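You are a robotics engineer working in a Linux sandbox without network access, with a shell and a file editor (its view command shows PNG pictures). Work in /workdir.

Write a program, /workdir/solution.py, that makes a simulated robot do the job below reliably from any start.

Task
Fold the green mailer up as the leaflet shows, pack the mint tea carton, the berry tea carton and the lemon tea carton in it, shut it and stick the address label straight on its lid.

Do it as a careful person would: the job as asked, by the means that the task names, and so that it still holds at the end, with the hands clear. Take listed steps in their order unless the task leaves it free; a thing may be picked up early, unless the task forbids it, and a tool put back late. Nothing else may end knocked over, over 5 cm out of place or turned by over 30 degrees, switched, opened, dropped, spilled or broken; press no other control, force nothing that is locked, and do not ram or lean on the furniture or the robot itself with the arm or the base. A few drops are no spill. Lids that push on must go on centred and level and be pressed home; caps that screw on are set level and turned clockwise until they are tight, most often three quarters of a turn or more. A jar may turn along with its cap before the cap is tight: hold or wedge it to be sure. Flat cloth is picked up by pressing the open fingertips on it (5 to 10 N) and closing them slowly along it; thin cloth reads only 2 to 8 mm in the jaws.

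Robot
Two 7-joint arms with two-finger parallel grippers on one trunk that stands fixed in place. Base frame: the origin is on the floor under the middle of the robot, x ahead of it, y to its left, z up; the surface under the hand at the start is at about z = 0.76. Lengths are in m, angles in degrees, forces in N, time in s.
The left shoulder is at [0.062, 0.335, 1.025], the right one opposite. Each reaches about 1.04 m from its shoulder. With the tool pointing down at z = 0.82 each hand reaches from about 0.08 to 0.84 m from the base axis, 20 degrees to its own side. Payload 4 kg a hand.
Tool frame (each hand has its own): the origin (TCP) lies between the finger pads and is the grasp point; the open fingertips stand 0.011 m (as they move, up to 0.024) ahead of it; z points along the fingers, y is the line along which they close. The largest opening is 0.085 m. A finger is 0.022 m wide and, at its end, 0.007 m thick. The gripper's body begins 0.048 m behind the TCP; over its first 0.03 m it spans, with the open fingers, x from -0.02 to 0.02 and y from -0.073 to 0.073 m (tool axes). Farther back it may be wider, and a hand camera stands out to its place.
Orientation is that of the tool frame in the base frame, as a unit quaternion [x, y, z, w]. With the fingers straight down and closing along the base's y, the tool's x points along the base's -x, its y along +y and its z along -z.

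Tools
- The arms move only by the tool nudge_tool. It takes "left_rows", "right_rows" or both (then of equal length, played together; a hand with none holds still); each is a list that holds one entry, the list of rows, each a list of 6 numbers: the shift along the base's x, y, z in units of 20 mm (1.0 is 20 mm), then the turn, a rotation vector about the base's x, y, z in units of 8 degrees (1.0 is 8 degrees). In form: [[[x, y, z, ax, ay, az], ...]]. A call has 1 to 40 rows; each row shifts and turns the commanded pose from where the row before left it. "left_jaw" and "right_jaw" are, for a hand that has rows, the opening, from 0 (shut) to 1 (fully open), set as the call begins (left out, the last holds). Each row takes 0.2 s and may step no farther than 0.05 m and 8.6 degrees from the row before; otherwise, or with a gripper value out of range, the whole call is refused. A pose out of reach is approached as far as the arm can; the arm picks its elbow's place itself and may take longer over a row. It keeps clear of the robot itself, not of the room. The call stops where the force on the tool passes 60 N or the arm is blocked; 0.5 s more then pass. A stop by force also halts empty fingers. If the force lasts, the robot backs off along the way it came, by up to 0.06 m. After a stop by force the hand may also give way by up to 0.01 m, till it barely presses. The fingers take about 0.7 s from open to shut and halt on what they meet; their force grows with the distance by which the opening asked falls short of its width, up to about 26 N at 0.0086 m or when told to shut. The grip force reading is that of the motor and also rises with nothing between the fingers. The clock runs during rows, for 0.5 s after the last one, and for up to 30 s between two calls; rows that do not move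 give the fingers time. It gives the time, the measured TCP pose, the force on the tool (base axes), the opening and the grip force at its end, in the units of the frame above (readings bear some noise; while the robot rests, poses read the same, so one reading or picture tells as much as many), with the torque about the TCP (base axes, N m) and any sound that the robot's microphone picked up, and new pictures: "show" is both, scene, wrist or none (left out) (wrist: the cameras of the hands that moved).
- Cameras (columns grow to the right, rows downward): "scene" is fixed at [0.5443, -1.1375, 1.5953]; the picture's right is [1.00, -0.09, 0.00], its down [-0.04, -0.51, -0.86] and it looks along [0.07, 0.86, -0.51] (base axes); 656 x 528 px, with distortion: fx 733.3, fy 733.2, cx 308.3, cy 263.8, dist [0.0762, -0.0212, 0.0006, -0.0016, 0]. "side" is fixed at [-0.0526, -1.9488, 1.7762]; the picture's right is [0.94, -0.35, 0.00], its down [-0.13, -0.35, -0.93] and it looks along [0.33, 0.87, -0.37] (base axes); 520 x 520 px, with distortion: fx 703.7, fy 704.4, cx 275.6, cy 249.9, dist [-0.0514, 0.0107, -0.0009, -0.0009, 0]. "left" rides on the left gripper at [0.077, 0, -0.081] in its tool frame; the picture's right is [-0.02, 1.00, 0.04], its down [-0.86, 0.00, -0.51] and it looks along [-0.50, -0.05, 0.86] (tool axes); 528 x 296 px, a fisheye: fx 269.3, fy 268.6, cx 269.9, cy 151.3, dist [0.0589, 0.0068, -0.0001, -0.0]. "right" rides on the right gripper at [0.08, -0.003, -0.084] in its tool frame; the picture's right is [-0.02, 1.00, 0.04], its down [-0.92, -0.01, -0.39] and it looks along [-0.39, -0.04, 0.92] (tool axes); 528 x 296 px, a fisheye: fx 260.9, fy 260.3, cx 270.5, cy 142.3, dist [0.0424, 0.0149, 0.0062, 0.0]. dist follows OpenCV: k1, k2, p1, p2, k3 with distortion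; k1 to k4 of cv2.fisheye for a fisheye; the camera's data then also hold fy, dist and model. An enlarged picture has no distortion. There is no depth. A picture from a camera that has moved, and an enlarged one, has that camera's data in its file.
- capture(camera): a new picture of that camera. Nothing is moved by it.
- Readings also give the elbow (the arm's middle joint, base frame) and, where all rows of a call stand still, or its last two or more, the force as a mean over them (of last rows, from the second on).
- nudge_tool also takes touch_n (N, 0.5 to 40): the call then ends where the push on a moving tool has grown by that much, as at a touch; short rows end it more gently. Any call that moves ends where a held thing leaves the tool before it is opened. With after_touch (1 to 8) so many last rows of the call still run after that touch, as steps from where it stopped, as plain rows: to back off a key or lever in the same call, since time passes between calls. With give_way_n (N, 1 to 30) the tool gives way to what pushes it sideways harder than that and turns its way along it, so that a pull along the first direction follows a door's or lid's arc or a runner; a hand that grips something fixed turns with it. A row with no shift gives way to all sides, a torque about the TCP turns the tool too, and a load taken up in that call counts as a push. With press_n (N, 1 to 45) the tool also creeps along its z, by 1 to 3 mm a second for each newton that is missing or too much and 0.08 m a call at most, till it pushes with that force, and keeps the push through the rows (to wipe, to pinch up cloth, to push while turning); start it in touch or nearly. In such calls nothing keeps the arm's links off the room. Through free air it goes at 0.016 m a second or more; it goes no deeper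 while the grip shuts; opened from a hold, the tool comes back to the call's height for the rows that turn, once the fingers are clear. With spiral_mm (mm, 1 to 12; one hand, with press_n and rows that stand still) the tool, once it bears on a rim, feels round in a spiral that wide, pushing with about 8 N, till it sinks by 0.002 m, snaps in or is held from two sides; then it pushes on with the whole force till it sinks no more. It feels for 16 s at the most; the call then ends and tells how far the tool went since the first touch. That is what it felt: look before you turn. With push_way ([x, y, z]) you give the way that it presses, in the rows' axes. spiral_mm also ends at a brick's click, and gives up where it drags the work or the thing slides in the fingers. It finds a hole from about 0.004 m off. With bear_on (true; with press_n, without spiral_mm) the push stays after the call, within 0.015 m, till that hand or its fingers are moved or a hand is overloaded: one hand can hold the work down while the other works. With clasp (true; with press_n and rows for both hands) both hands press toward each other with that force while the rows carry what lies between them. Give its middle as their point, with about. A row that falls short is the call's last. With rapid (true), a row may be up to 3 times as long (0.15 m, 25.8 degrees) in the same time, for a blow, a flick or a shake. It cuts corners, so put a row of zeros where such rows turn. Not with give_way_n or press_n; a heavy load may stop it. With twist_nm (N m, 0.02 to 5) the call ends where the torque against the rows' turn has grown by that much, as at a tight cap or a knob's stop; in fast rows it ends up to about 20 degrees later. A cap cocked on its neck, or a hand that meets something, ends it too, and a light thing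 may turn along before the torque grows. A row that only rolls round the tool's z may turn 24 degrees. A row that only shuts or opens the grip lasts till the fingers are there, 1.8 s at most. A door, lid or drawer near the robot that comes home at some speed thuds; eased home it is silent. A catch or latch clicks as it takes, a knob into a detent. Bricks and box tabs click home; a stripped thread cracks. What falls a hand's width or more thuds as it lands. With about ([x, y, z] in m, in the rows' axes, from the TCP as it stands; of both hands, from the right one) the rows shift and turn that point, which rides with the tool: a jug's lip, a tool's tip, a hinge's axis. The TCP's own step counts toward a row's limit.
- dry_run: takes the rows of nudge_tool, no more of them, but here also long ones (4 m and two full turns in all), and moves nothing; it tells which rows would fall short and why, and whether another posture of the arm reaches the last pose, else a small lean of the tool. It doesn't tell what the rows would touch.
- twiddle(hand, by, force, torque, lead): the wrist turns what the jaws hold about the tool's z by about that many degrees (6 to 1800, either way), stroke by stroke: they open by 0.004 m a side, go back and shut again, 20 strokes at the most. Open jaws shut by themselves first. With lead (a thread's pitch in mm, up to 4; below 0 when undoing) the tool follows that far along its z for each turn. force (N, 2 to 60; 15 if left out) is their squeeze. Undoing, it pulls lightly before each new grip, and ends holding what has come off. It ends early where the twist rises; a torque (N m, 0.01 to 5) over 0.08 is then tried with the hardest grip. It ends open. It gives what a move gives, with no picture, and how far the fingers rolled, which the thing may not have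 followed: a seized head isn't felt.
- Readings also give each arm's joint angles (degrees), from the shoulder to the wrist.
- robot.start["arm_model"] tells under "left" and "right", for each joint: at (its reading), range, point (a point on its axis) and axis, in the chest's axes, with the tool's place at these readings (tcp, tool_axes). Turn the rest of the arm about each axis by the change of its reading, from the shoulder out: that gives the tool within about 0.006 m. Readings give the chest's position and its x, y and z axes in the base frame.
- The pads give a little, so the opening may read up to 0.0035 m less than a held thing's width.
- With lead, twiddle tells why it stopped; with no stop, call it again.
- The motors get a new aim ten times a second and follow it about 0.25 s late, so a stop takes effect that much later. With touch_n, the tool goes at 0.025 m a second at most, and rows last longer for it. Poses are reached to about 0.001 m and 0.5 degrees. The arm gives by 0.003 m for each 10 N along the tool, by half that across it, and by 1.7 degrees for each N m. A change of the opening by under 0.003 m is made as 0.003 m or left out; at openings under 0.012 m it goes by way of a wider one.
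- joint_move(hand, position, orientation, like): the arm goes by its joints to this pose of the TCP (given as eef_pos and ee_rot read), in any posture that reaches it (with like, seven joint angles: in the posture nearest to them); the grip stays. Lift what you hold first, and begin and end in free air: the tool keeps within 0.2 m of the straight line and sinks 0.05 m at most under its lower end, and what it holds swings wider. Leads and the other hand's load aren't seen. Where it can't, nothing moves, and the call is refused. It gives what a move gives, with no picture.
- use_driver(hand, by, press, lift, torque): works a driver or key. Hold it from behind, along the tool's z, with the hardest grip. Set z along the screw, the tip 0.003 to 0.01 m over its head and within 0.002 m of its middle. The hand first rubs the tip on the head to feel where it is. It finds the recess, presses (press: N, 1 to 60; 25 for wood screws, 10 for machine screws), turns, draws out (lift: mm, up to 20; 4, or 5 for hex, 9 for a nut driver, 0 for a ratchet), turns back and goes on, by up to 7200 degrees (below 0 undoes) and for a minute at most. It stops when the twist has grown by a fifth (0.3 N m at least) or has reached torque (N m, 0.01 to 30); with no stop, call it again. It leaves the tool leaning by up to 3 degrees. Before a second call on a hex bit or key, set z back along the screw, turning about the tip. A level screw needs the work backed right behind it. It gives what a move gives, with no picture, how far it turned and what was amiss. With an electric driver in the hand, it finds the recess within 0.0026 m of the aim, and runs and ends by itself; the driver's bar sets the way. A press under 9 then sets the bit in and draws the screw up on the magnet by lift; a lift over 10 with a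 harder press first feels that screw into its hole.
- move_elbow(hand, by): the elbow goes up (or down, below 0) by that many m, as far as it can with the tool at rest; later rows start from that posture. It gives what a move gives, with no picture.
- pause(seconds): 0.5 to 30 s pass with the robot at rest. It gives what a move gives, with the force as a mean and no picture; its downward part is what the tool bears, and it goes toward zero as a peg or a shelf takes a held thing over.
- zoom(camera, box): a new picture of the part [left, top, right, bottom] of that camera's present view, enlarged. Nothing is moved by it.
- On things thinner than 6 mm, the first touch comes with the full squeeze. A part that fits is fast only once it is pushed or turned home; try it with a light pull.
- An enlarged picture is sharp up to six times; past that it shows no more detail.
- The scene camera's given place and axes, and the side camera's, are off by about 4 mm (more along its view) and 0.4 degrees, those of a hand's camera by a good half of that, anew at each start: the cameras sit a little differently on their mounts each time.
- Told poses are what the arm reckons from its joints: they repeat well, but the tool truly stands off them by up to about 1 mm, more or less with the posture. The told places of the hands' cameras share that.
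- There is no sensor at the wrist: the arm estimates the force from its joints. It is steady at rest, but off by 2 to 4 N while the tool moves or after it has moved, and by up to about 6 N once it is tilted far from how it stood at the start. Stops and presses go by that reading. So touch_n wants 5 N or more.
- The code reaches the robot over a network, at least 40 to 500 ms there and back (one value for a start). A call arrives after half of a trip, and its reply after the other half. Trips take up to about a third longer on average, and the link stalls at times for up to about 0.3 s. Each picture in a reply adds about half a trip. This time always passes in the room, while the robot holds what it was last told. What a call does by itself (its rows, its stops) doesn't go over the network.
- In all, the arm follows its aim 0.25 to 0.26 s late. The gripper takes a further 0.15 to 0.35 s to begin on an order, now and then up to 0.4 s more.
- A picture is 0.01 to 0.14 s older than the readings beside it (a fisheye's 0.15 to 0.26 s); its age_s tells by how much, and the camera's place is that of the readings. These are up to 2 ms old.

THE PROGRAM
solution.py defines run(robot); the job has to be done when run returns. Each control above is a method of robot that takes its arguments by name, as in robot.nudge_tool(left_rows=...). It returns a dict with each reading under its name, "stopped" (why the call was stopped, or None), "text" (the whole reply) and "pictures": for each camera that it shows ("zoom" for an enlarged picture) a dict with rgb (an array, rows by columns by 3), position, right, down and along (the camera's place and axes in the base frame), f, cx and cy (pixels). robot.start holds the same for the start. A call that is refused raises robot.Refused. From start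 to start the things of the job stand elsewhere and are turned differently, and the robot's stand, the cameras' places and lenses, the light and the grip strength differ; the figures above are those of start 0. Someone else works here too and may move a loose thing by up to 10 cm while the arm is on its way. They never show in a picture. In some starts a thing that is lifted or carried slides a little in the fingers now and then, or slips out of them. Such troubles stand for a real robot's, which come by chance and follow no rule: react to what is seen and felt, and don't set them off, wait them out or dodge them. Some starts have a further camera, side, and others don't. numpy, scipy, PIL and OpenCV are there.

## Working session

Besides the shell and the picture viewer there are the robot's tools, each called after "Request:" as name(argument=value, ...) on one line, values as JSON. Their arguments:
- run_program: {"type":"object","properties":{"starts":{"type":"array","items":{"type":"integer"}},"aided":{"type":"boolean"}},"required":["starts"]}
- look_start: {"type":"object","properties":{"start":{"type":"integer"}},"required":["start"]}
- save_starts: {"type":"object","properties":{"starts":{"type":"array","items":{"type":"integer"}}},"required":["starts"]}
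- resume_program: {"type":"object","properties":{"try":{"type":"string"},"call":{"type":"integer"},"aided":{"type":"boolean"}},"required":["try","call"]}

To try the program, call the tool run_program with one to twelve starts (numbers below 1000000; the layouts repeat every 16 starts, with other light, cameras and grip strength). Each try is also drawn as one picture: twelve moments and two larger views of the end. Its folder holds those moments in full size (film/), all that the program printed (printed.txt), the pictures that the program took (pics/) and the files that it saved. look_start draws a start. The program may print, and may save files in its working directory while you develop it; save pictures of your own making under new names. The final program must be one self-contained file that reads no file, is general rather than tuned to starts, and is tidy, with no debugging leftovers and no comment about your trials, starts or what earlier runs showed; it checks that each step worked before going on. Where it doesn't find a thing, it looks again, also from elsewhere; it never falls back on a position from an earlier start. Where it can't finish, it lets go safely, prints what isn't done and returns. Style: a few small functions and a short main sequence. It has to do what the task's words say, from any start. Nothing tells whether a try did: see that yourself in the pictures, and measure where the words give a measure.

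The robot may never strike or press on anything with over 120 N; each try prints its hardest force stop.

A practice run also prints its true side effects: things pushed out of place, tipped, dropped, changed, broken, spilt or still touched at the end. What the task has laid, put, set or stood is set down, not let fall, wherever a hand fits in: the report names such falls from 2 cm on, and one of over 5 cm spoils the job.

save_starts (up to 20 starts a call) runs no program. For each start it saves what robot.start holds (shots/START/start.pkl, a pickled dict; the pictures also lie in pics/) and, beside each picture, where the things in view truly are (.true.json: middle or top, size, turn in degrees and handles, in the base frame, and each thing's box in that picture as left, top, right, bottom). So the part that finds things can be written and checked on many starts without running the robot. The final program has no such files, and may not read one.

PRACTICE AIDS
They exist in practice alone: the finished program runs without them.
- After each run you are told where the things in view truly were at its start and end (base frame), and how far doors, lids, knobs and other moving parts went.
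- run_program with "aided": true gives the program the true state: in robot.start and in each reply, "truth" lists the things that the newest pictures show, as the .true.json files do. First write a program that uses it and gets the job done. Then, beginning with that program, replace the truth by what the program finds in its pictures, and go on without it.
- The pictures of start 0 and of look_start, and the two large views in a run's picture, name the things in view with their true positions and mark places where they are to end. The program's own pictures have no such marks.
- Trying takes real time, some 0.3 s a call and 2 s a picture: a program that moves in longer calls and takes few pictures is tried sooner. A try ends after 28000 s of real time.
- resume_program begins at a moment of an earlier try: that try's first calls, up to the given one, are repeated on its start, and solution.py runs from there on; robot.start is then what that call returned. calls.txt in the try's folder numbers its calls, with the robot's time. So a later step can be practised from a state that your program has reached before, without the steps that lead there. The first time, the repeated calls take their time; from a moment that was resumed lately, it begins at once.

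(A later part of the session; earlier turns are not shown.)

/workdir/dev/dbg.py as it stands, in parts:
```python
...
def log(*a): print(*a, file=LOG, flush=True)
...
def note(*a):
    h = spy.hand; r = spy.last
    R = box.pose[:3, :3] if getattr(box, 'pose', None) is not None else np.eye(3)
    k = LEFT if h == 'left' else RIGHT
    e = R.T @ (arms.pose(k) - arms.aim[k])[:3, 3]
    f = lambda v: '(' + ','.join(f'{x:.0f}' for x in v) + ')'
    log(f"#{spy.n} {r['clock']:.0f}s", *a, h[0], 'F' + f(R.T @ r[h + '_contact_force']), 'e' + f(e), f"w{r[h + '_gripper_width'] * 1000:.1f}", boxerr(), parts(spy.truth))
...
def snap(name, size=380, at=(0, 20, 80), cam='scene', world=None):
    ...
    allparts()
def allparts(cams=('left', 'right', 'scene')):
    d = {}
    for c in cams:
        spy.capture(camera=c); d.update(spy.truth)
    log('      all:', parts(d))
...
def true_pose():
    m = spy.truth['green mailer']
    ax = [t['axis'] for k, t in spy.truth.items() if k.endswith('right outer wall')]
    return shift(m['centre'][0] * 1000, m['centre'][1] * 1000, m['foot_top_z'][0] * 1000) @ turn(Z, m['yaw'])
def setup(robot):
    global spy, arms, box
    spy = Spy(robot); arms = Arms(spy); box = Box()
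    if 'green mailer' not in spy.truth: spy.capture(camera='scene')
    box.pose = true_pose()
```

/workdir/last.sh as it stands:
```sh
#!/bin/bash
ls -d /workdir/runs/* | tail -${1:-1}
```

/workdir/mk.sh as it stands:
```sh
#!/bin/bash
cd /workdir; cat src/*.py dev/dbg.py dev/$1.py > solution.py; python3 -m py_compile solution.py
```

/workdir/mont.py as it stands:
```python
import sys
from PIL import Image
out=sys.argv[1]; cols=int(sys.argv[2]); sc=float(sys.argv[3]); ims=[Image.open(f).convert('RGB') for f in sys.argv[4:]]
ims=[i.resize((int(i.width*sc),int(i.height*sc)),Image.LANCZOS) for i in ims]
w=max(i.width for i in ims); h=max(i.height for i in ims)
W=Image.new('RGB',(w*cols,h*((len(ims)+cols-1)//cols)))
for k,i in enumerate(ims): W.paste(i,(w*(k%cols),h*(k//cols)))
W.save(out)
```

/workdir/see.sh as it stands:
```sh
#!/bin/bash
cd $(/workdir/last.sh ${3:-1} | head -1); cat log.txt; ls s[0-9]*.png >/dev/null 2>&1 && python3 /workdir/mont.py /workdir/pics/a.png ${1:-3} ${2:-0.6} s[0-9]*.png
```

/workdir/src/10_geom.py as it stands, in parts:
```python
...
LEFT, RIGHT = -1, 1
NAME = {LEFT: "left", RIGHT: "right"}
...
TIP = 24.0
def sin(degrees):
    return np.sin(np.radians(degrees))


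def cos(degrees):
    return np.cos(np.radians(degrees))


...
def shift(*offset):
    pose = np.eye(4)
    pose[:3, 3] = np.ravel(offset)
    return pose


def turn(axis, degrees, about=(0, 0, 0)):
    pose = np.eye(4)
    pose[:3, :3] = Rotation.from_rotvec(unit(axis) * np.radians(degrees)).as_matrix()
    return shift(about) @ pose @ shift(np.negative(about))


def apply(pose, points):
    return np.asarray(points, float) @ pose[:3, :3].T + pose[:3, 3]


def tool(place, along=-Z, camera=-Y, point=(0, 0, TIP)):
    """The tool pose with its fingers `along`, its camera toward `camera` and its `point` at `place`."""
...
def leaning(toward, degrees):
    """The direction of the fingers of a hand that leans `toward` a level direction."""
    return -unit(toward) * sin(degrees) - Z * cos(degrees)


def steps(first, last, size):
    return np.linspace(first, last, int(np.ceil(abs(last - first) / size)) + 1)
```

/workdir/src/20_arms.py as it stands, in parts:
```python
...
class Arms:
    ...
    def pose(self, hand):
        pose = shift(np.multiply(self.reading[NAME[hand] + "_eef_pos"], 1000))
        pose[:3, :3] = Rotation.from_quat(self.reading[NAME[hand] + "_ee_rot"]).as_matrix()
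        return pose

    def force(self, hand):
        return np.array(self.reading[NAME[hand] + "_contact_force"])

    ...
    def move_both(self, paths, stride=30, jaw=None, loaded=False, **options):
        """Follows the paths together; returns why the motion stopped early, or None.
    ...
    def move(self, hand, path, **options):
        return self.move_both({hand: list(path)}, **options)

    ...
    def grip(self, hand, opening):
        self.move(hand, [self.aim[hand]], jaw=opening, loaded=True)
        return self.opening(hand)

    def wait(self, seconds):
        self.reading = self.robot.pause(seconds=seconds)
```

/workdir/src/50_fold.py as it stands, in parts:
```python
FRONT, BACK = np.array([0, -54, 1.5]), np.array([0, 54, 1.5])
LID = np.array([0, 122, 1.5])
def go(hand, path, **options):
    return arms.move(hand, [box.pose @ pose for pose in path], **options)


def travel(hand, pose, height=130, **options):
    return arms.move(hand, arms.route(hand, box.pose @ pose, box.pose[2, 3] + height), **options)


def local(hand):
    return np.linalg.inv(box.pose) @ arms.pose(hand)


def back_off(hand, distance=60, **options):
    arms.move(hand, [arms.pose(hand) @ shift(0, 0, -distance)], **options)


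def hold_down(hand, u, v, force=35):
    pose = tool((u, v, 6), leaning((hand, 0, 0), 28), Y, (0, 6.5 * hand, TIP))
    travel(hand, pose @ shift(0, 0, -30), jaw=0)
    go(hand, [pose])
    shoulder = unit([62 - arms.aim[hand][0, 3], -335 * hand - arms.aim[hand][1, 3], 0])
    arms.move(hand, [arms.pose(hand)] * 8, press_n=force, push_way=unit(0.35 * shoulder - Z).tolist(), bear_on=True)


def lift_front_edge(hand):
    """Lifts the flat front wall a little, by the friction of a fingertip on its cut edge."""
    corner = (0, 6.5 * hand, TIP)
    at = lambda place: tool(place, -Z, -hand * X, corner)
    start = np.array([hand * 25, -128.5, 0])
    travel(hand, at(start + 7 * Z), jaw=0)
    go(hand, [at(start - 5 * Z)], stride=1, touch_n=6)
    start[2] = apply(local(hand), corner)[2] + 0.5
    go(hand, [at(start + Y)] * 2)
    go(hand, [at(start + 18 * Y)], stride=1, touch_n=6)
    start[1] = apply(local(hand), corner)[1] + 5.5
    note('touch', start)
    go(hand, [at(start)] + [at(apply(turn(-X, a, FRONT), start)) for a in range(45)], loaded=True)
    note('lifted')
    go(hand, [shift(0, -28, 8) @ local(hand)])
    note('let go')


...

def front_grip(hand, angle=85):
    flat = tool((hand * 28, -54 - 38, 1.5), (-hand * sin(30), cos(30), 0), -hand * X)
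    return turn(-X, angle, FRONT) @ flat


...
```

Request:
run_program(starts=[4], aided=true)

```text
start 4: the program crashed; ended at 79 s after 25 calls; force stops 0; side effects: parcel front is still touched; picture: runs/014_start4/film.png
truly, at the start (base frame, m): green mailer middle [0.508, -0.015, 0.769], turned -87.0 degrees; mint tea carton middle [0.686, 0.309, 0.784], turned -83.0 degrees; green mailer inside top [0.512, -0.014, 0.77], turned -87.0 degrees; berry tea carton middle [0.533, 0.317, 0.784], turned 121.0 degrees; lemon tea carton middle [0.619, 0.327, 0.784], turned 86.0 degrees; address label middle [0.482, -0.356, 0.843], turned -75.0 degrees; green mailer right front ear middle [0.427, -0.127, 0.769], turned to -0.0 degrees (shut 90.0, open 0.0); green mailer right outer wall middle [0.514, -0.137, 0.769], turned to -0.0 degrees (shut 90.0, open 0.0); green mailer right wall top middle [0.516, -0.174, 0.769], turned to 0.0 degrees (shut 90.0, open 0.0); green mailer left inner wall middle [0.499, 0.182, 0.769], turned to 0.0 degrees (shut 90.0, open 0.0); green mailer front wall middle [0.421, -0.019, 0.769], turned to 0.0 degrees (shut 90.0, open 0.0); green mailer right inner wall middle [0.517, -0.211, 0.769], turned to 0.0 degrees (shut 90.0, open 0.0); green mailer left wall top middle [0.501, 0.145, 0.769], turned to 0.0 degrees (shut 90.0, open 0.0); tea carton board middle [0.606, 0.322, 0.771], turned 88.0 degrees; green mailer right back ear middle [0.6, -0.119, 0.769], turned to 0.0 degrees (shut 90.0, open 0.0); green mailer left outer wall middle [0.503, 0.108, 0.769], turned to -0.0 degrees (shut 90.0, open 0.0)
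truly, at the end (base frame, m): green mailer middle [0.508, -0.004, 0.769], turned -87.0 degrees; mint tea carton middle [0.686, 0.309, 0.784], turned -83.0 degrees; green mailer inside top [0.512, -0.003, 0.77], turned -87.0 degrees; berry tea carton middle [0.533, 0.317, 0.784], turned 121.0 degrees; lemon tea carton middle [0.619, 0.327, 0.784], turned 86.0 degrees; address label middle [0.482, -0.356, 0.843], turned -75.0 degrees; green mailer front wall middle [0.433, -0.008, 0.796], turned to 52.8 degrees (shut 90.0, open 0.0); green mailer right front ear middle [0.44, -0.116, 0.795], turned to -0.4 degrees (shut 90.0, open 0.0); green mailer right outer wall middle [0.515, -0.126, 0.769], turned to 0.1 degrees (shut 90.0, open 0.0); green mailer right wall top middle [0.517, -0.163, 0.769], turned to -0.0 degrees (shut 90.0, open 0.0); green mailer left front ear middle [0.428, 0.101, 0.795], turned to -0.4 degrees (shut 90.0, open 0.0); green mailer right inner wall middle [0.519, -0.2, 0.769], turned to -0.0 degrees (shut 90.0, open 0.0); green mailer back wall middle [0.596, 0.001, 0.769], turned to -0.0 degrees (shut 90.0, open 0.0); green mailer right back ear middle [0.6, -0.107, 0.769], turned to 0.1 degrees (shut 90.0, open 0.0); green mailer left inner wall middle [0.497, 0.193, 0.769], turned to -0.0 degrees (shut 90.0, open 0.0); green mailer left outer wall middle [0.501, 0.119, 0.769], turned to 0.0 degrees (shut 90.0, open 0.0)
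truly, parts that move: green mailer right front ear turns from 90 (shut) to 0 (open) degrees: -0 at the start, -14.1 to -0 on the way, -0.4 at the end; green mailer right outer wall turns from 90 (shut) to 0 (open) degrees: -0 at the start, -0 to 0.1 on the way, 0.1 at the end; green mailer right wall top turns from 90 (shut) to 0 (open) degrees: 0 at the start, 0 to 0 on the way, -0 at the end; green mailer left inner wall turns from 90 (shut) to 0 (open) degrees: 0 at the start, 0 to 0 on the way, -0 at the end; green mailer front wall turns from 90 (shut) to 0 (open) degrees: 0 at the start, 0 to 141.8 on the way, 52.8 at the end; green mailer right inner wall turns from 90 (shut) to 0 (open) degrees: 0 at the start, 0 to 0 on the way, -0 at the end; green mailer left wall top turns from 90 (shut) to 0 (open) degrees: 0 at the start, 0 to 0 on the way, -0 at the end; green mailer right back ear turns from 90 (shut) to 0 (open) degrees: 0 at the start, 0 to 0.1 on the way, 0.1 at the end
Traceback (most recent call last):
  File "solution.py", line 302, in run
    fold_back_wall(LEFT)
    ~~~~~~~~~~~~~~^^^^^^
  File "solution.py", line 226, in fold_back_wall
    go(-hand, [pitch(a) @ front_grip(-hand) for a in steps(20, 38, 4)]); note('pitched'); snap('pitched', 450)
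    ~~^^^^^^^^^^^^^^^^^^^^^^^^^^^^^^^^^^^^^^^^^^^^^^^^^^^^^^^^^^^^^^^^^
  File "solution.py", line 156, in go
    return arms.move(hand, [box.pose @ pose for pose in path], **options)
           ~~~~~~~~~^^^^^^^^^^^^^^^^^^^^^^^^^^^^^^^^^^^^^^^^^^^^^^^^^^^^^
  File "solution.py", line 130, in move
    return self.move_both({hand: list(path)}, **options)
           ~~~~~~~~~~~~~~^^^^^^^^^^^^^^^^^^^^^^^^^^^^^^^
  File "solution.py", line 122, in move_both
    raise Unfinished("a hand could not reach its place")
<run_path>.Unfinished: a hand could not reach its place
```

```bash
cd /workdir && ./see.sh
```

```text
#3 11s hold l F(1,-1,37) e(0,0,0) w0.0 box(0,0,2,0,t0) 
#7 23s touch [  25.  -115.4    1.2] r F(-2,-1,-0) e(0,0,0) w0.0 box(0,0,2,0,t0) 
#9 34s lifted r F(0,-8,1) e(1,-5,0) w0.0 box(0,1,2,0,t0) F=40
#10 35s let go r F(-1,1,-0) e(-1,6,0) w0.0 box(0,1,2,0,t0) F=16
#11 44s 120 r F(-1,-3,-1) e(1,-1,0) w0.0 box(-1,2,2,0,t0) F=115
#12 48s over r F(2,-6,7) e(-0,-0,4) w0.0 box(-1,2,2,0,t0) F=141 Lfe=-11 Rfe=-11
#13 57s held r F(2,-4,7) e(-0,0,3) w0.0 box(-1,2,2,0,t0) F=142 Lfe=-14 Rfe=-14
#14 61s free r F(-2,1,0) e(-1,1,-4) w0.0 box(-1,2,2,0,t0) F=84
      all: F=84
#23 75s front held r F(-3,3,-1) e(0,-1,0) w2.9 box(-11,-1,2,0,t0) F=85
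#24 77s pitched r F(-3,2,2) e(0,-1,1) w2.9 box(-11,-1,2,0,t0) F=65
   ! 25 nudge_tool ['right hand out of reach, approached as far as the arm can: row 6 (row 6: joint 4 at its end (1 is at the shoulder); short by 0.004 m and 4.0 degrees)']
```

```bash
cd /workdir && python3 - <<'E'
import re
s=open('dev/dbg.py').read()
s+='''
def run(robot):
    import traceback
    setup(robot)
    try: main()
    except Exception: log(traceback.format_exc()[-700:])
    hush()
def hush():
    try: spy.r.zoom(camera='scene', box=[0, 0, 40, 32])
    except Exception: pass
'''
open('dev/dbg.py','w').write(s)
E
cat > dev/x1.py <<'E'
def main():
    allparts(('scene','right'))
    for a in (70, 55, 40):
        arms.grip(RIGHT, 0)
        go(RIGHT, [shift(0,60,0) @ front_grip(RIGHT, b) for b in steps(80, a, 5)]); arms.wait(5); note('unfold')
        go(RIGHT, [shift(0,60,0) @ front_grip(RIGHT, b) for b in steps(a, 65, 5)]); arms.grip(RIGHT, 70); note('rest')
    arms.grip(RIGHT, 0)
    for z in (0, 30, 80, 150):
        go(RIGHT, [shift(0,60,z) @ front_grip(RIGHT, 65)]); arms.wait(2); note('lift', z, arms.force(RIGHT))
    snap('lifted',500)
E
./mk.sh x1
```

```text
(no output)
```

Request:
resume_program(try="014_start4", call=23, aided=true)

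```text
start 4: the program ran to its end; ended at 142 s after 32 calls; force stops 0; side effects: parcel front is still touched; picture: runs/015_start4/film.png
truly, at the start (base frame, m): green mailer middle [0.508, -0.015, 0.769], turned -87.0 degrees; mint tea carton middle [0.686, 0.309, 0.784], turned -83.0 degrees; green mailer inside top [0.512, -0.014, 0.77], turned -87.0 degrees; berry tea carton middle [0.533, 0.317, 0.784], turned 121.0 degrees; lemon tea carton middle [0.619, 0.327, 0.784], turned 86.0 degrees; address label middle [0.482, -0.356, 0.843], turned -75.0 degrees; green mailer right front ear middle [0.427, -0.127, 0.769], turned to -0.0 degrees (shut 90.0, open 0.0); green mailer right outer wall middle [0.514, -0.137, 0.769], turned to -0.0 degrees (shut 90.0, open 0.0); green mailer right wall top middle [0.516, -0.174, 0.769], turned to 0.0 degrees (shut 90.0, open 0.0); green mailer left inner wall middle [0.499, 0.182, 0.769], turned to 0.0 degrees (shut 90.0, open 0.0); green mailer front wall middle [0.421, -0.019, 0.769], turned to 0.0 degrees (shut 90.0, open 0.0); green mailer right inner wall middle [0.517, -0.211, 0.769], turned to 0.0 degrees (shut 90.0, open 0.0); green mailer left wall top middle [0.501, 0.145, 0.769], turned to 0.0 degrees (shut 90.0, open 0.0); tea carton board middle [0.606, 0.322, 0.771], turned 88.0 degrees; green mailer right back ear middle [0.6, -0.119, 0.769], turned to 0.0 degrees (shut 90.0, open 0.0); green mailer left outer wall middle [0.503, 0.108, 0.769], turned to -0.0 degrees (shut 90.0, open 0.0)
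truly, at the end (base frame, m): green mailer middle [0.562, 0.013, 0.898], turned -87.0 degrees; mint tea carton middle [0.686, 0.309, 0.784], turned -83.0 degrees; green mailer inside top [0.566, 0.013, 0.898], turned -87.0 degrees; berry tea carton middle [0.533, 0.317, 0.784], turned 121.0 degrees; lemon tea carton middle [0.619, 0.327, 0.784], turned 86.0 degrees; address label middle [0.482, -0.356, 0.843], turned -75.0 degrees; green mailer front wall middle [0.497, 0.009, 0.949], turned to 43.4 degrees (shut 90.0, open 0.0); green mailer right front ear middle [0.503, -0.099, 0.947], turned to -0.4 degrees (shut 90.0, open 0.0); green mailer left inner wall middle [0.552, 0.209, 0.9], turned to -0.0 degrees (shut 90.0, open 0.0); green mailer right outer wall middle [0.568, -0.109, 0.897], turned to 0.3 degrees (shut 90.0, open 0.0); green mailer left wall top middle [0.554, 0.173, 0.9], turned to -0.0 degrees (shut 90.0, open 0.0); green mailer right wall top middle [0.57, -0.147, 0.897], turned to 0.0 degrees (shut 90.0, open 0.0); green mailer left front ear middle [0.492, 0.118, 0.949], turned to -0.4 degrees (shut 90.0, open 0.0); green mailer left outer wall middle [0.555, 0.135, 0.899], turned to 0.4 degrees (shut 90.0, open 0.0); green mailer right inner wall middle [0.572, -0.183, 0.897], turned to 0.0 degrees (shut 90.0, open 0.0); green mailer right back ear middle [0.647, -0.091, 0.865], turned to 0.5 degrees (shut 90.0, open 0.0)
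truly, parts that move: green mailer right front ear turns from 90 (shut) to 0 (open) degrees: -0 at the start, -14.1 to -0 on the way, -0.4 at the end; green mailer right outer wall turns from 90 (shut) to 0 (open) degrees: -0 at the start, -0 to 0.4 on the way, 0.3 at the end; green mailer right wall top turns from 90 (shut) to 0 (open) degrees: 0 at the start, 0 to 0 on the way, 0 at the end; green mailer left inner wall turns from 90 (shut) to 0 (open) degrees: 0 at the start, 0 to 0 on the way, -0 at the end; green mailer front wall turns from 90 (shut) to 0 (open) degrees: 0 at the start, 0 to 141.8 on the way, 43.4 at the end; green mailer right inner wall turns from 90 (shut) to 0 (open) degrees: 0 at the start, 0 to 0 on the way, 0 at the end; green mailer left wall top turns from 90 (shut) to 0 (open) degrees: 0 at the start, 0 to 0 on the way, -0 at the end; green mailer right back ear turns from 90 (shut) to 0 (open) degrees: 0 at the start, 0 to 0.5 on the way, 0.5 at the end
```

```bash
cd /workdir && ./see.sh
```

```text
      all: F=85
#5 85s unfold r F(-3,1,1) e(0,-0,0) w2.9 box(-11,60,2,0,t0) F=70
#7 88s rest r F(-3,2,-2) e(-0,0,-1) w70.9 box(-12,59,2,0,t0) F=67
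#10 100s unfold r F(-4,1,-0) e(-0,-0,-0) w2.9 box(-11,59,2,0,t0) F=55
#12 103s rest r F(-4,1,-2) e(0,-0,0) w69.9 box(-11,60,2,0,t0) F=67
#15 115s unfold r F(-4,2,2) e(0,-0,1) w2.9 box(-12,60,3,0,t2) F=42
#17 120s rest r F(-2,1,-2) e(-1,1,1) w69.9 box(-13,61,2,0,t0) F=65
#20 126s lift 0 [0.5 3.4 1.4] r F(-3,1,1) e(-0,-0,1) w2.9 box(-14,60,2,0,t0) F=65
#22 130s lift 30 [ 1.5  2.6 -4. ] r F(-3,2,-4) e(-0,0,-2) w2.9 box(-14,60,25,0,t4) F=61
#24 134s lift 80 [ 2.1  2.6 -1.8] r F(-2,2,-2) e(0,-0,-0) w2.9 box(-14,58,68,0,t13) F=52
#26 139s lift 150 [ 0.7  1.5 -3.4] r F(-1,1,-3) e(-0,0,0) w2.9 box(-14,57,131,0,t22) F=43
      all: F=43
```

```bash
cd /workdir
python3 - <<'E'
s=open('src/50_fold.py').read()
i=s.index('def front_grip')
s=s[:i]+'''def front_grip(hand, angle=88, lean=0):
    flat = tool((hand * 28, -54 - 45, 1.5), (-hand * sin(lean), cos(lean), 0), -hand * X, (0, 0, 0))
    return turn(-X, angle, FRONT) @ flat


def take_front_wall(hand, lean=0):
    travel(hand, front_grip(hand, lean=lean) @ shift(0, 0, -60), jaw=45)
    go(hand, [front_grip(hand, lean=lean)], stride=15)
    arms.grip(hand, 0); note('front held')


def lid_grip(hand, wall, lid):
    flat = tool((hand * 76, 180, 1.5), -hand * X, Y, (0, 0, 0))
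    return turn(X, wall, BACK) @ turn(X, lid, LID) @ flat


def rolled(hand, angle):
    """The blank tipped up on the side of `hand`, about the end of its other side."""
    return turn(-hand * Y, angle, (-hand * 232, 0, 0))


def both(paths, **options):
    return arms.move_both({hand: [box.pose @ pose for pose in path] for hand, path in paths.items()}, **options)


def fold_back_wall(hand):
    def chain(roll, sag, wall, lid, front):
        return {hand: rolled(hand, roll) @ turn(-X, sag, FRONT) @ lid_grip(hand, wall, lid), -hand: rolled(hand, roll) @ front_grip(-hand, front)}

    def follow(first, last, count, **options):
        poses = [chain(*state) for state in np.linspace(first, last, count)]
        return both({side: [pose[side] for pose in poses] for side in NAME}, **options)

    up, half, upright, over, rest = (24, 13, 2, 2, 88), (0, 0, 50, 0, 85), (0, 0, 115, -35, 82), (0, 0, 148, -65, 82), (0, 0, 88, -30, 88)
    go(-hand, [rolled(hand, a) @ front_grip(-hand) for a in steps(0, 24, 3)]); note('rolled')
    travel(hand, chain(*up)[hand] @ shift(0, 0, -90), jaw=70); note('beside'); snap('beside', 500)
    go(hand, [chain(*up)[hand]], stride=15)
    arms.grip(hand, 0); note('lid held'); allparts()
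    follow(up, half, 16); note('half'); snap('half', 500)
    follow(half, upright, 14); note('upright'); allparts()
    follow(upright, over, 16, touch_n=15); note('over', arms.force(hand)); snap('over', 500)
    arms.wait(8)
    follow(upright, rest, 8); note('rest')
    arms.grip(hand, 70)
    back_off(hand, 100); note('free'); snap('free', 500)
'''
s=s.replace("go(hand, [shift(0, -28, 8) @ local(hand)])","go(hand, [shift(0, -28, 8) @ local(hand)], loaded=True)")
s=s.replace("def hold_down","""def rise(hand, distance=60, **options):
    arms.move(hand, [shift(0, 0, distance) @ arms.pose(hand)], **options)


def hold_down""")
open('src/50_fold.py','w').write(s)
E
cat > dev/x1.py <<'E'
def main():
    rise(LEFT, 150); go(LEFT, [shift(-280, -50, 120) @ local(LEFT)]); allparts(); note('left away')
    box.pose = true_pose()
    take_front_wall(RIGHT)
    fold_back_wall(LEFT)
    arms.grip(RIGHT, 60); rise(RIGHT, 60); allparts(('scene', 'right'))
    for a in (72, 60, 110):
        go(RIGHT, [front_grip(RIGHT, 82)]); arms.grip(RIGHT, 0)
        go(RIGHT, [front_grip(RIGHT, b) for b in steps(82, a, 5)]); arms.wait(5); note('unfold')
        go(RIGHT, [front_grip(RIGHT, b) for b in steps(a, 80, 5)]); arms.grip(RIGHT, 70); rise(RIGHT, 60); note('rest')
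E
./mk.sh x1
```

```text
(no output)
```

Request:
resume_program(try="014_start4", call=18, aided=true)

```text
start 4: the program ran to its end; ended at 185 s after 67 calls; force stops 0; side effects: none; picture: runs/016_start4/film.png
truly, at the start (base frame, m): green mailer middle [0.508, -0.015, 0.769], turned -87.0 degrees; mint tea carton middle [0.686, 0.309, 0.784], turned -83.0 degrees; green mailer inside top [0.512, -0.014, 0.77], turned -87.0 degrees; berry tea carton middle [0.533, 0.317, 0.784], turned 121.0 degrees; lemon tea carton middle [0.619, 0.327, 0.784], turned 86.0 degrees; address label middle [0.482, -0.356, 0.843], turned -75.0 degrees; green mailer right front ear middle [0.427, -0.127, 0.769], turned to -0.0 degrees (shut 90.0, open 0.0); green mailer right outer wall middle [0.514, -0.137, 0.769], turned to -0.0 degrees (shut 90.0, open 0.0); green mailer right wall top middle [0.516, -0.174, 0.769], turned to 0.0 degrees (shut 90.0, open 0.0); green mailer left inner wall middle [0.499, 0.182, 0.769], turned to 0.0 degrees (shut 90.0, open 0.0); green mailer front wall middle [0.421, -0.019, 0.769], turned to 0.0 degrees (shut 90.0, open 0.0); green mailer right inner wall middle [0.517, -0.211, 0.769], turned to 0.0 degrees (shut 90.0, open 0.0); green mailer left wall top middle [0.501, 0.145, 0.769], turned to 0.0 degrees (shut 90.0, open 0.0); tea carton board middle [0.606, 0.322, 0.771], turned 88.0 degrees; green mailer right back ear middle [0.6, -0.119, 0.769], turned to 0.0 degrees (shut 90.0, open 0.0); green mailer left outer wall middle [0.503, 0.108, 0.769], turned to -0.0 degrees (shut 90.0, open 0.0)
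truly, at the end (base frame, m): green mailer middle [0.506, -0.011, 0.769], turned -87.0 degrees; mint tea carton middle [0.686, 0.309, 0.784], turned -83.0 degrees; green mailer inside top [0.51, -0.011, 0.77], turned -87.0 degrees; berry tea carton middle [0.533, 0.317, 0.784], turned 121.0 degrees; lemon tea carton middle [0.619, 0.327, 0.784], turned 86.0 degrees; address label middle [0.482, -0.356, 0.843], turned -75.0 degrees; green mailer front wall middle [0.446, -0.014, 0.802], turned to 79.8 degrees (shut 90.0, open 0.0); green mailer left lid wing middle [0.623, 0.096, 0.863], turned to 0.4 degrees (shut 90.0, open 0.0); green mailer right front ear middle [0.451, -0.123, 0.801], turned to -0.1 degrees (shut 90.0, open 0.0); green mailer left back ear middle [0.568, 0.101, 0.798], turned to -0.9 degrees (shut 90.0, open 0.0); green mailer left wall top middle [0.498, 0.148, 0.769], turned to -0.0 degrees (shut 90.0, open 0.0); green mailer left inner wall middle [0.496, 0.185, 0.769], turned to -0.0 degrees (shut 90.0, open 0.0); green mailer back wall middle [0.573, -0.008, 0.8], turned to 66.5 degrees (shut 90.0, open 0.0); green mailer left outer wall middle [0.5, 0.111, 0.769], turned to 0.2 degrees (shut 90.0, open 0.0); green mailer right outer wall middle [0.512, -0.134, 0.769], turned to 0.4 degrees (shut 90.0, open 0.0); green mailer left front ear middle [0.441, 0.094, 0.801], turned to -0.4 degrees (shut 90.0, open 0.0)
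truly, parts that move: green mailer right front ear turns from 90 (shut) to 0 (open) degrees: -0 at the start, -14.1 to -0 on the way, -0.1 at the end; green mailer right outer wall turns from 90 (shut) to 0 (open) degrees: -0 at the start, -0 to 2.5 on the way, 0.4 at the end; green mailer right wall top turns from 90 (shut) to 0 (open) degrees: 0 at the start, 0 to 5.3 on the way, 1.1 at the end; green mailer left inner wall turns from 90 (shut) to 0 (open) degrees: 0 at the start, 0 to 0 on the way, -0 at the end; green mailer front wall turns from 90 (shut) to 0 (open) degrees: 0 at the start, 0 to 141.8 on the way, 79.8 at the end; green mailer right inner wall turns from 90 (shut) to 0 (open) degrees: 0 at the start, 0 to 3.6 on the way, 3.6 at the end; green mailer left wall top turns from 90 (shut) to 0 (open) degrees: 0 at the start, 0 to 0 on the way, -0 at the end; green mailer right back ear turns from 90 (shut) to 0 (open) degrees: 0 at the start, -0.9 to 0.1 on the way, -0.9 at the end
```

```bash
cd /workdir && ./see.sh 2 0.8
```

```text
      all: F=84
#5 70s left away l F(-0,-1,-2) e(-0,-0,1) w0.0 box(-3,-4,2,0,t0) F=84
#8 78s front held r F(-3,-0,-0) e(0,-0,1) w2.9 box(-0,-1,2,0,t0) F=88
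#9 81s rolled r F(-4,0,-2) e(0,-1,0) w2.9 box(17,-2,88,0,t26) F=78 Ri=4 Ro=2 Rt=4
#10 86s beside l F(2,-1,-2) e(-0,-1,-1) w70.5 box(17,-1,88,0,t26) F=78 Ro=2 Rt=4
      all: F=78 Ro=2 Rt=4
#16 92s lid held l F(-3,2,-0) e(-2,3,1) w3.2 box(20,-2,84,-2,t26) F=77 Lw=2 lid=2 Ro=2 Rt=5
      all: F=77 lid=2 Ro=2 Rt=5
#20 98s half r F(5,-7,2) e(3,-1,0) w3.6 box(4,-2,2,-2,t0) B=48 F=86 Lw=3 lid=3
      all: B=48 F=86 Lw=3 lid=3
#25 104s upright r F(9,-6,5) e(2,1,1) w4.4 box(5,2,3,-4,t1) B=123 F=82 Lw=5 lid=-42
      all: B=123 F=82 Lw=5 lid=-42
#29 110s over [-1.7  1.9  1.7] r F(3,-1,1) e(0,0,0) w3.2 box(6,-0,2,-1,t0) B=138 F=82 Lbe=-8 Lw=2 lid=-55
      all: B=138 F=82 Lbe=-6 Lw=2 lid=-54
#35 124s rest r F(4,1,1) e(3,2,-0) w3.6 box(6,3,2,-3,t0) B=95 F=88 Lw=2 lid=-38
#37 128s free l F(1,-3,-4) e(5,-2,-7) w69.9 box(-2,0,3,0,t1) B=73 F=88
      all: B=73 F=88
      all: B=72 F=84
#49 146s unfold r F(-1,1,0) e(-0,0,0) w2.9 box(-1,-1,2,0,t0) B=71 F=72
#52 150s rest r F(-2,1,-1) e(0,0,0) w70.5 box(-2,0,2,0,t0) B=70 F=80
#56 162s unfold r F(-2,0,1) e(-0,0,-0) w2.9 box(-1,-1,2,0,t0) B=68 F=60
#59 167s rest r F(-2,-0,0) e(0,-0,0) w70.9 box(-1,0,2,0,t0) B=67 F=80
#63 179s unfold r F(-1,0,1) e(-0,0,-0) w2.9 box(0,0,2,0,t0) B=67 F=110
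#66 184s rest r F(-1,1,-0) e(0,-0,1) w70.5 box(0,0,2,0,t0) B=66 F=80
```

View /workdir/pics/a.png

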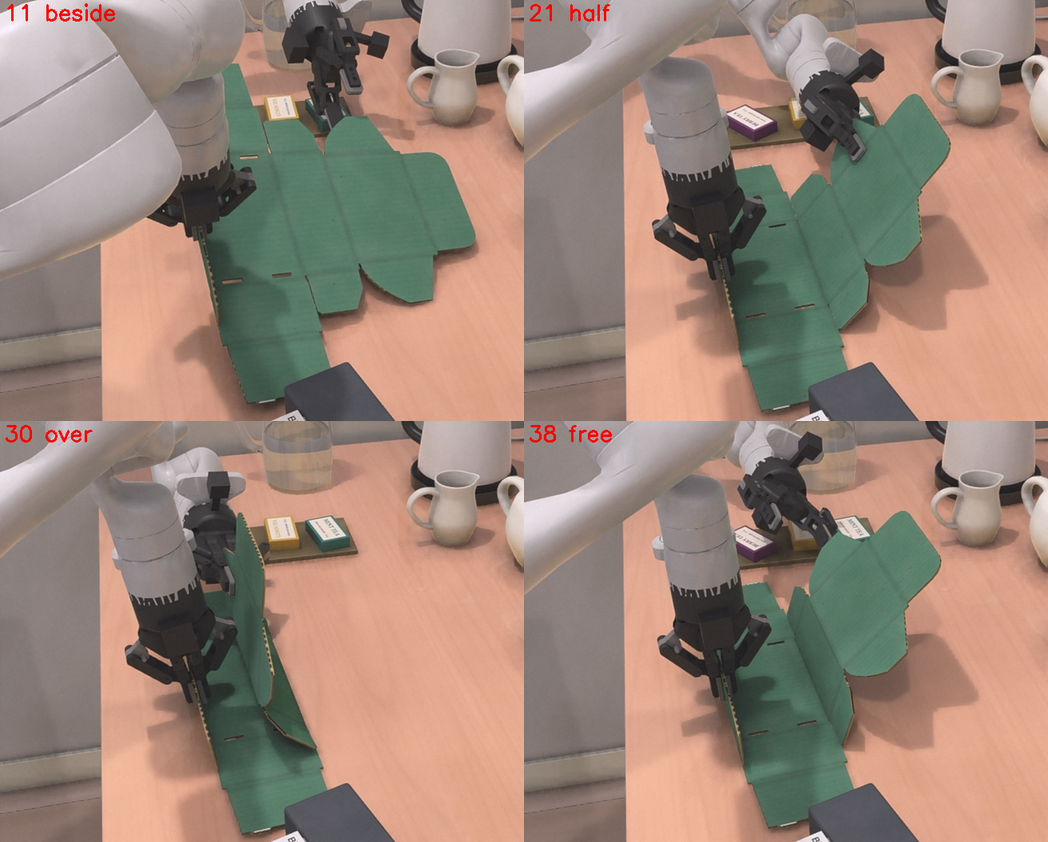

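```bash
cd /workdir
python3 - <<'E'
s=open('src/50_fold.py').read()
i=s.index('def lid_grip')
s=s[:i]+'''def lid_grip(hand, wall=90, lid=-35, rise=0):
    flat = tool((hand * 76, 180 + 0.4 * rise, 1.5), (-hand * cos(rise), -sin(rise), 0), Y, (0, 0, 0))
    return turn(X, wall, BACK) @ turn(X, lid, LID) @ flat


def rolled(hand, angle):
    """The blank tipped up on the side of `hand`, about the end of its other side."""
    return turn(-hand * Y, angle, (-hand * 232, 0, 0))


def both(paths, **options):
    return arms.move_both({hand: [box.pose @ pose for pose in path] for hand, path in paths.items()}, **options)


def fold_back_wall(hand):
    def chain(roll, sag, wall, lid, front):
        return {hand: rolled(hand, roll) @ turn(-X, sag, FRONT) @ lid_grip(hand, wall, lid), -hand: rolled(hand, roll) @ front_grip(-hand, front)}

    def follow(first, last, count, **options):
        poses = [chain(*state) for state in np.linspace(first, last, count)]
        return both({side: [pose[side] for pose in poses] for side in NAME}, **options)

    up, half, upright, over, rest = (24, 10.5, 1, 1, 88), (0, 0, 50, 0, 85), (0, 0, 115, -35, 84), (0, 0, 150, -62, 84), (0, 0, 90, -35, 88)
    go(-hand, [rolled(hand, a) @ front_grip(-hand) for a in steps(0, 24, 3)]); note('rolled')
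    travel(hand, chain(*up)[hand] @ shift(0, 0, -90), jaw=70); note('beside')
    go(hand, [chain(*up)[hand]], stride=15)
    arms.grip(hand, 0); note('lid held')
    follow(up, half, 16); note('half')
    arms.grip(-hand, 6); note('loose')
    follow(half, upright, 14); note('upright')
    follow(upright, over, 16, touch_n=15); note('over', arms.force(hand))
    arms.wait(8)
    follow(upright, rest, 8); note('rest')
    bear_down(hand)
    arms.grip(-hand, 40)
    rise(-hand); note('free')


def bear_down(hand):
    arms.move(hand, [shift(0, 0, -12) @ arms.pose(hand)], stride=1, touch_n=6); note('borne', arms.force(hand))


def fold_ear(hand, end):
    """end: -1 for the front wall's ear, +1 for the back wall's."""
    lean, height = (leaning((hand * 0.6, -1, 0), 22), 38) if end > 0 else (leaning((hand, 0, 0), 12), 22)
    at = lambda u, v, z=height, along=lean: tool((hand * u, end * v, z), along, -Y)
    inner = leaning((hand, 0, 0), 12)
    travel(hand, at(160, 30) if end > 0 else at(122, 85), jaw=0)
    if end > 0:
        go(hand, [at(160, 80), at(122, 80)], stride=15); note('behind')
    for p in [(122, 60), (116, 38)]:
        go(hand, [at(*p)], stride=8); note(p)
    for p in [(100, 20), (75, 14), (55, 17), (45, 26)]:
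        go(hand, [at(*p, along=inner)], stride=8); note(p)
    arms.wait(7)
    snap(f'ear{hand}{end}')
    go(hand, [at(*p, along=inner) for p in [(55, 17), (75, 14), (125, 18)]], stride=12); note('free')


def raise_side(hand):
    held = local(-hand)
    hinge = (hand * 88.2, 0, 1.5)
    at = lambda a, v=-36, r=55: tool(apply(turn(-hand * Y, a, hinge), (hand * (88.2 + r), v, -11)), leaning(-Y, 45), hand * X)
    go(-hand, [rolled(hand, a) @ held for a in steps(0, 12, 3)]); note('rolled')
    travel(hand, at(35, -95), jaw=0)
    go(hand, [at(35)], stride=15); snap('under')
    go(-hand, [rolled(hand, a) @ held for a in steps(12, 0, 2)]); note('down')
    go(hand, [at(a) for a in steps(35, 92, 8)]); note('up')
    arms.wait(6); snap('up')
    go(hand, [at(a) for a in steps(92, 35, 12)] + [at(35, -95)]); note('free')


def square_front(hand):
    at = lambda v: tool((hand * 30, v, 25), -Z, -Y, (-11, 0, TIP))
    travel(hand, at(-100), jaw=0)
    go(hand, [at(-75), at(-56)], stride=6); note('squared')
    go(hand, [at(-90)]); note('free')


def roll_in(hand):
    def at(u, z, lean, opening):
        return tool((hand * u, 0, z), leaning((hand, 0, 0), lean), -Y, (0, hand * (opening / 2 + 3), TIP))
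    travel(hand, at(205, 88, 25, 0), height=160, jaw=0)
    for p in [(150, 95, 25), (110, 108, 25), (72, 112, 20)]:
        go(hand, [at(*p, 0)], stride=10); note(p)
    arms.grip(hand, 50); note('open')
    for p in [(46, 95, 20), (46, 75, 20), (46, 55, 12), (48, 35, 3)]:
        go(hand, [at(*p, 50)], stride=6); note(p)
        if p[1] == 55: snap('hem')
    go(hand, [tool((hand * 84.8, 0, 22), -Z, -Y)], stride=5); note('centred')
    arms.grip(hand, 0); note('pinched'); snap('pinched')
'''
open('src/50_fold.py','w').write(s)
s=open('dev/dbg.py').read()
s+='''
def locate(hand=None):
    allparts(); note('locate'); z = box.pose[2, 3]; box.pose = true_pose(); box.pose[2, 3] = z
'''
s=s.replace("def allparts(cams=('left', 'right', 'scene')):\n    d = {}","def allparts(cams=None):\n    d = {}; cams = cams or ('scene', 'left' if spy.hand == 'right' else 'right', spy.hand)")
open('dev/dbg.py','w').write(s)
E
cat > dev/x1.py <<'E'
def main():
    rise(LEFT, 150); go(LEFT, [shift(-280, -50, 120) @ local(LEFT)]); locate()
    take_front_wall(RIGHT)
    fold_back_wall(LEFT); locate()
    fold_ear(RIGHT, 1)
    fold_ear(RIGHT, -1)
    raise_side(RIGHT)
    square_front(RIGHT); locate()
    roll_in(RIGHT)
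    arms.grip(RIGHT, 40); note('open'); allparts()
E
./mk.sh x1
```

```text
(no output)
```

Request:
resume_program(try="014_start4", call=18, aided=true)

```text
start 4: the program ran to its end; ended at 186 s after 54 calls; force stops 0; side effects: parcel lid is still touched; parcel left dust is still touched; picture: runs/017_start4/film.png
truly, at the start (base frame, m): green mailer middle [0.508, -0.015, 0.769], turned -87.0 degrees; mint tea carton middle [0.686, 0.309, 0.784], turned -83.0 degrees; green mailer inside top [0.512, -0.014, 0.77], turned -87.0 degrees; berry tea carton middle [0.533, 0.317, 0.784], turned 121.0 degrees; lemon tea carton middle [0.619, 0.327, 0.784], turned 86.0 degrees; address label middle [0.482, -0.356, 0.843], turned -75.0 degrees; green mailer right front ear middle [0.427, -0.127, 0.769], turned to -0.0 degrees (shut 90.0, open 0.0); green mailer right outer wall middle [0.514, -0.137, 0.769], turned to -0.0 degrees (shut 90.0, open 0.0); green mailer right wall top middle [0.516, -0.174, 0.769], turned to 0.0 degrees (shut 90.0, open 0.0); green mailer left inner wall middle [0.499, 0.182, 0.769], turned to 0.0 degrees (shut 90.0, open 0.0); green mailer front wall middle [0.421, -0.019, 0.769], turned to 0.0 degrees (shut 90.0, open 0.0); green mailer right inner wall middle [0.517, -0.211, 0.769], turned to 0.0 degrees (shut 90.0, open 0.0); green mailer left wall top middle [0.501, 0.145, 0.769], turned to 0.0 degrees (shut 90.0, open 0.0); tea carton board middle [0.606, 0.322, 0.771], turned 88.0 degrees; green mailer right back ear middle [0.6, -0.119, 0.769], turned to 0.0 degrees (shut 90.0, open 0.0); green mailer left outer wall middle [0.503, 0.108, 0.769], turned to -0.0 degrees (shut 90.0, open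 0.0)
truly, at the end (base frame, m): green mailer middle [0.467, 0.014, 0.795], turned -95.0 degrees; mint tea carton middle [0.686, 0.309, 0.784], turned -83.0 degrees; green mailer inside top [0.47, 0.014, 0.797], turned -95.0 degrees; berry tea carton middle [0.541, 0.33, 0.784], turned 137.0 degrees; lemon tea carton middle [0.619, 0.327, 0.784], turned 86.0 degrees; address label middle [0.482, -0.356, 0.843], turned -75.0 degrees; green mailer left lid wing middle [0.585, 0.11, 0.909], turned to 0.3 degrees (shut 90.0, open 0.0); green mailer lid middle [0.577, 0.008, 0.911], turned to -11.0 degrees (shut 90.0, open 0.0); green mailer left back ear middle [0.542, 0.118, 0.833], turned to -0.1 degrees (shut 90.0, open 0.0); green mailer right front ear middle [0.394, -0.088, 0.817], turned to -0.2 degrees (shut 90.0, open 0.0); green mailer right inner wall middle [0.451, -0.182, 0.797], turned to 0.9 degrees (shut 90.0, open 0.0); green mailer right wall top middle [0.454, -0.145, 0.797], turned to 0.4 degrees (shut 90.0, open 0.0); green mailer tuck flap middle [0.624, 0.005, 0.979], turned to -0.0 degrees (shut 90.0, open 0.0); green mailer back wall middle [0.533, 0.01, 0.837], turned to 53.8 degrees (shut 90.0, open 0.0); green mailer right outer wall middle [0.457, -0.108, 0.797], turned to -1.6 degrees (shut 90.0, open 0.0); green mailer right back ear middle [0.525, -0.099, 0.838], turned to -5.2 degrees (shut 90.0, open 0.0)
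truly, parts that move: green mailer right front ear turns from 90 (shut) to 0 (open) degrees: -0 at the start, -0.4 to -0 on the way, -0.2 at the end; green mailer right outer wall turns from 90 (shut) to 0 (open) degrees: -0 at the start, -12 to 2.6 on the way, -1.6 at the end; green mailer right wall top turns from 90 (shut) to 0 (open) degrees: 0 at the start, 0 to 4.3 on the way, 0.4 at the end; green mailer left inner wall turns from 90 (shut) to 0 (open) degrees: 0 at the start, 0 to 0 on the way, 0 at the end; green mailer front wall turns from 90 (shut) to 0 (open) degrees: 0 at the start, 0 to 91.6 on the way, 84 at the end; green mailer right inner wall turns from 90 (shut) to 0 (open) degrees: 0 at the start, 0 to 3.6 on the way, 0.9 at the end; green mailer left wall top turns from 90 (shut) to 0 (open) degrees: 0 at the start, 0 to 0 on the way, 0 at the end; green mailer right back ear turns from 90 (shut) to 0 (open) degrees: 0 at the start, -77.1 to 2.9 on the way, -5.2 at the end
```

```bash
cd /workdir && ./see.sh 3 0.7
```

```text
      all: F=84
#5 68s locate l F(0,-1,-1) e(-0,1,0) w0.0 box(-3,-4,2,0,t0) F=84
#8 77s front held r F(-3,0,-0) e(1,-1,0) w2.9 box(-0,-1,2,0,t0) F=88
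#9 80s rolled r F(-4,1,-1) e(-1,0,0) w2.9 box(16,-2,88,0,t26) F=78 Ri=4 Ro=2 Rt=4
#10 84s beside l F(-0,-2,-1) e(0,-0,-1) w70.5 box(16,-2,88,0,t26) F=78 Ro=2 Rt=4
#12 88s lid held l F(-4,1,-3) e(-3,2,2) w3.2 box(20,-3,86,-1,t25) F=79 Ro=2 Rt=4
#13 92s half r F(7,-7,0) e(3,-2,0) w3.6 box(4,-1,2,-2,t0) B=48 F=86 Lw=2 lid=3
#14 94s loose r F(1,-6,0) e(-1,-1,1) w7.2 box(8,-5,2,-1,t0) B=46 F=92 lid=4
#15 97s upright r F(3,-5,1) e(1,0,1) w7.2 box(10,-6,2,-1,t0) B=112 F=92 lid=-32
   ! 16 nudge_tool ['stopped in row 3 (right hand): the held thing left the tool; the commanded pose is now the measured one']
#16 99s over [ 0.4  0.2 -1. ] r F(-2,-1,-2) e(0,0,0) w6.4 box(15,-2,2,0,t0) B=119 F=86 lid=-38
#18 110s rest r F(-1,-1,-1) e(0,0,-1) w6.0 box(14,-2,2,0,t0) B=90 F=87 lid=-35
#19 113s borne [-1.1  0.7 -2.1] l F(-1,-1,-2) e(0,0,0) w3.2 box(14,-3,2,1,t0) B=87 F=89 lid=-33
#21 116s free r F(-2,0,-1) e(1,0,0) w40.4 box(12,-25,3,0,t1) B=70 F=84 lid=-17
      all: B=69 F=84 lid=-17
#24 116s locate r F(-2,0,-1) e(1,0,0) w40.4 box(12,-25,3,0,t1) B=69 F=84 lid=-17
#26 124s behind r F(12,1,-4) e(11,2,-4) w0.0 box(-14,-1,4,-2,t2) B=69 Lw=2 lid=-16 Rbe=-9
#27 126s (122, 60) r F(14,0,-2) e(0,0,1) w0.0 box(-31,-17,10,-12,t3) B=66 Lw=13 lid=-13 Rbe=-30 Rw=-6
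#28 127s (116, 38) r F(10,-0,-4) e(-4,-1,-0) w0.0 box(-49,-28,14,-20,t4) B=60 Lw=20 lid=-7 Rbe=-38 Rw=-10
#29 129s (100, 20) r F(6,-2,-4) e(-2,-1,-1) w0.0 box(-61,-45,38,-27,t12) B=58 Lw=26 lid=5 Rbe=-62 Rw=-56
#30 130s (75, 14) r F(15,-4,-2) e(3,-0,1) w0.0 box(-78,-42,36,-33,t13) B=58 Lw=34 Lo=2 lid=4 Rbe=-77 Rw=-76
#31 132s (55, 17) r F(26,-14,0) e(4,-3,0) w0.0 box(-101,-34,36,-38,t13) B=58 Lw=39 Lo=2 lid=4 Rbe=-39 Rw=-79
#32 133s (45, 26) r F(28,-19,4) e(16,-7,-1) w0.0 box(-106,-28,33,-37,t13) B=58 Lw=39 Lo=2 lid=5 Rbe=-39 Rw=-74
      all: B=58 Lw=39 Lo=2 lid=4 Rbe=-39 Rw=-73
#38 146s free r F(-2,2,-0) e(-28,11,3) w0.0 box(-44,-30,8,-18,t3) B=59 Lw=15 lid=-6 Rw=-42 Ro=2
#40 150s (122, 60) r F(-1,1,-1) e(1,1,2) w0.0 box(-42,-31,10,-16,t4) B=58 Lw=13 lid=-3 Rbe=3 Ro=3
#41 152s (116, 38) r F(-1,1,-2) e(-1,0,-0) w0.0 box(-42,-31,10,-16,t4) Lw=13 lid=-3 Rbe=3 Rw=-42 Ro=3
#42 153s (100, 20) r F(-3,-0,0) e(-1,-0,-0) w0.0 box(-42,-31,10,-16,t4) Lw=13 lid=-3 Rbe=3 Rw=-42 Ro=3
#43 155s (75, 14) r F(-2,1,1) e(1,0,0) w0.0 box(-42,-31,11,-16,t4) B=57 Lw=13 lid=-3 Rbe=3 Rw=-42 Ro=3
#44 156s (55, 17) r F(-1,0,-1) e(-0,-0,0) w0.0 box(-42,-31,11,-16,t4) B=57 Lw=13 lid=-3 Rbe=3 Rw=-42 Ro=3
#45 158s (45, 26) r F(-2,2,0) e(0,0,-0) w0.0 box(-42,-31,11,-16,t4) B=57 Lw=13 lid=-3 Rbe=3 Rw=-42 Ro=3
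      all: B=57 Lw=13 lid=-3 Rbe=3 Rw=-42 Ro=3
#51 171s free r F(-2,1,-0) e(0,-1,0) w0.0 box(-42,-31,11,-16,t4) Lw=13 lid=-3 Rbe=3 Rw=-42 Ro=3
#52 173s rolled l F(0,-2,-7) e(-0,-1,-0) w3.2 box(-39,-15,30,-7,t10) B=55 lid=-10 Rbe=-5 Ri=4 Ro=-12 Rt=2
   ! 53 nudge_tool ['right hand out of reach, approached as far as the arm can: row 35 (row 35: joint 4 at its end (1 is at the shoulder); short by 0.003 m and 7.0 degrees']
(RIGHT)
    ~~~~~~~~~~^^^^^^^
  File "solution.py", line 286, in raise_side
    travel(hand, at(35, -95), jaw=0)
    ~~~~~~^^^^^^^^^^^^^^^^^^^^^^^^^^
  File "solution.py", line 160, in travel
    return arms.move(hand, arms.route(hand, box.pose @ pose, box.pose[2, 3] + height), **options)
           ~~~~~~~~~^^^^^^^^^^^^^^^^^^^^^^^^^^^^^^^^^^^^^^^^^^^^^^^^^^^^^^^^^^^^^^^^^^^^^^^^^^^^^
  File "solution.py", line 130, in move
    return self.move_both({hand: list(path)}, **options)
           ~~~~~~~~~~~~~~^^^^^^^^^^^^^^^^^^^^^^^^^^^^^^^
  File "solution.py", line 122, in move_both
    raise Unfinished("a hand could not reach its place")
<run_path>.Unfinished: a hand could not reach its place
```

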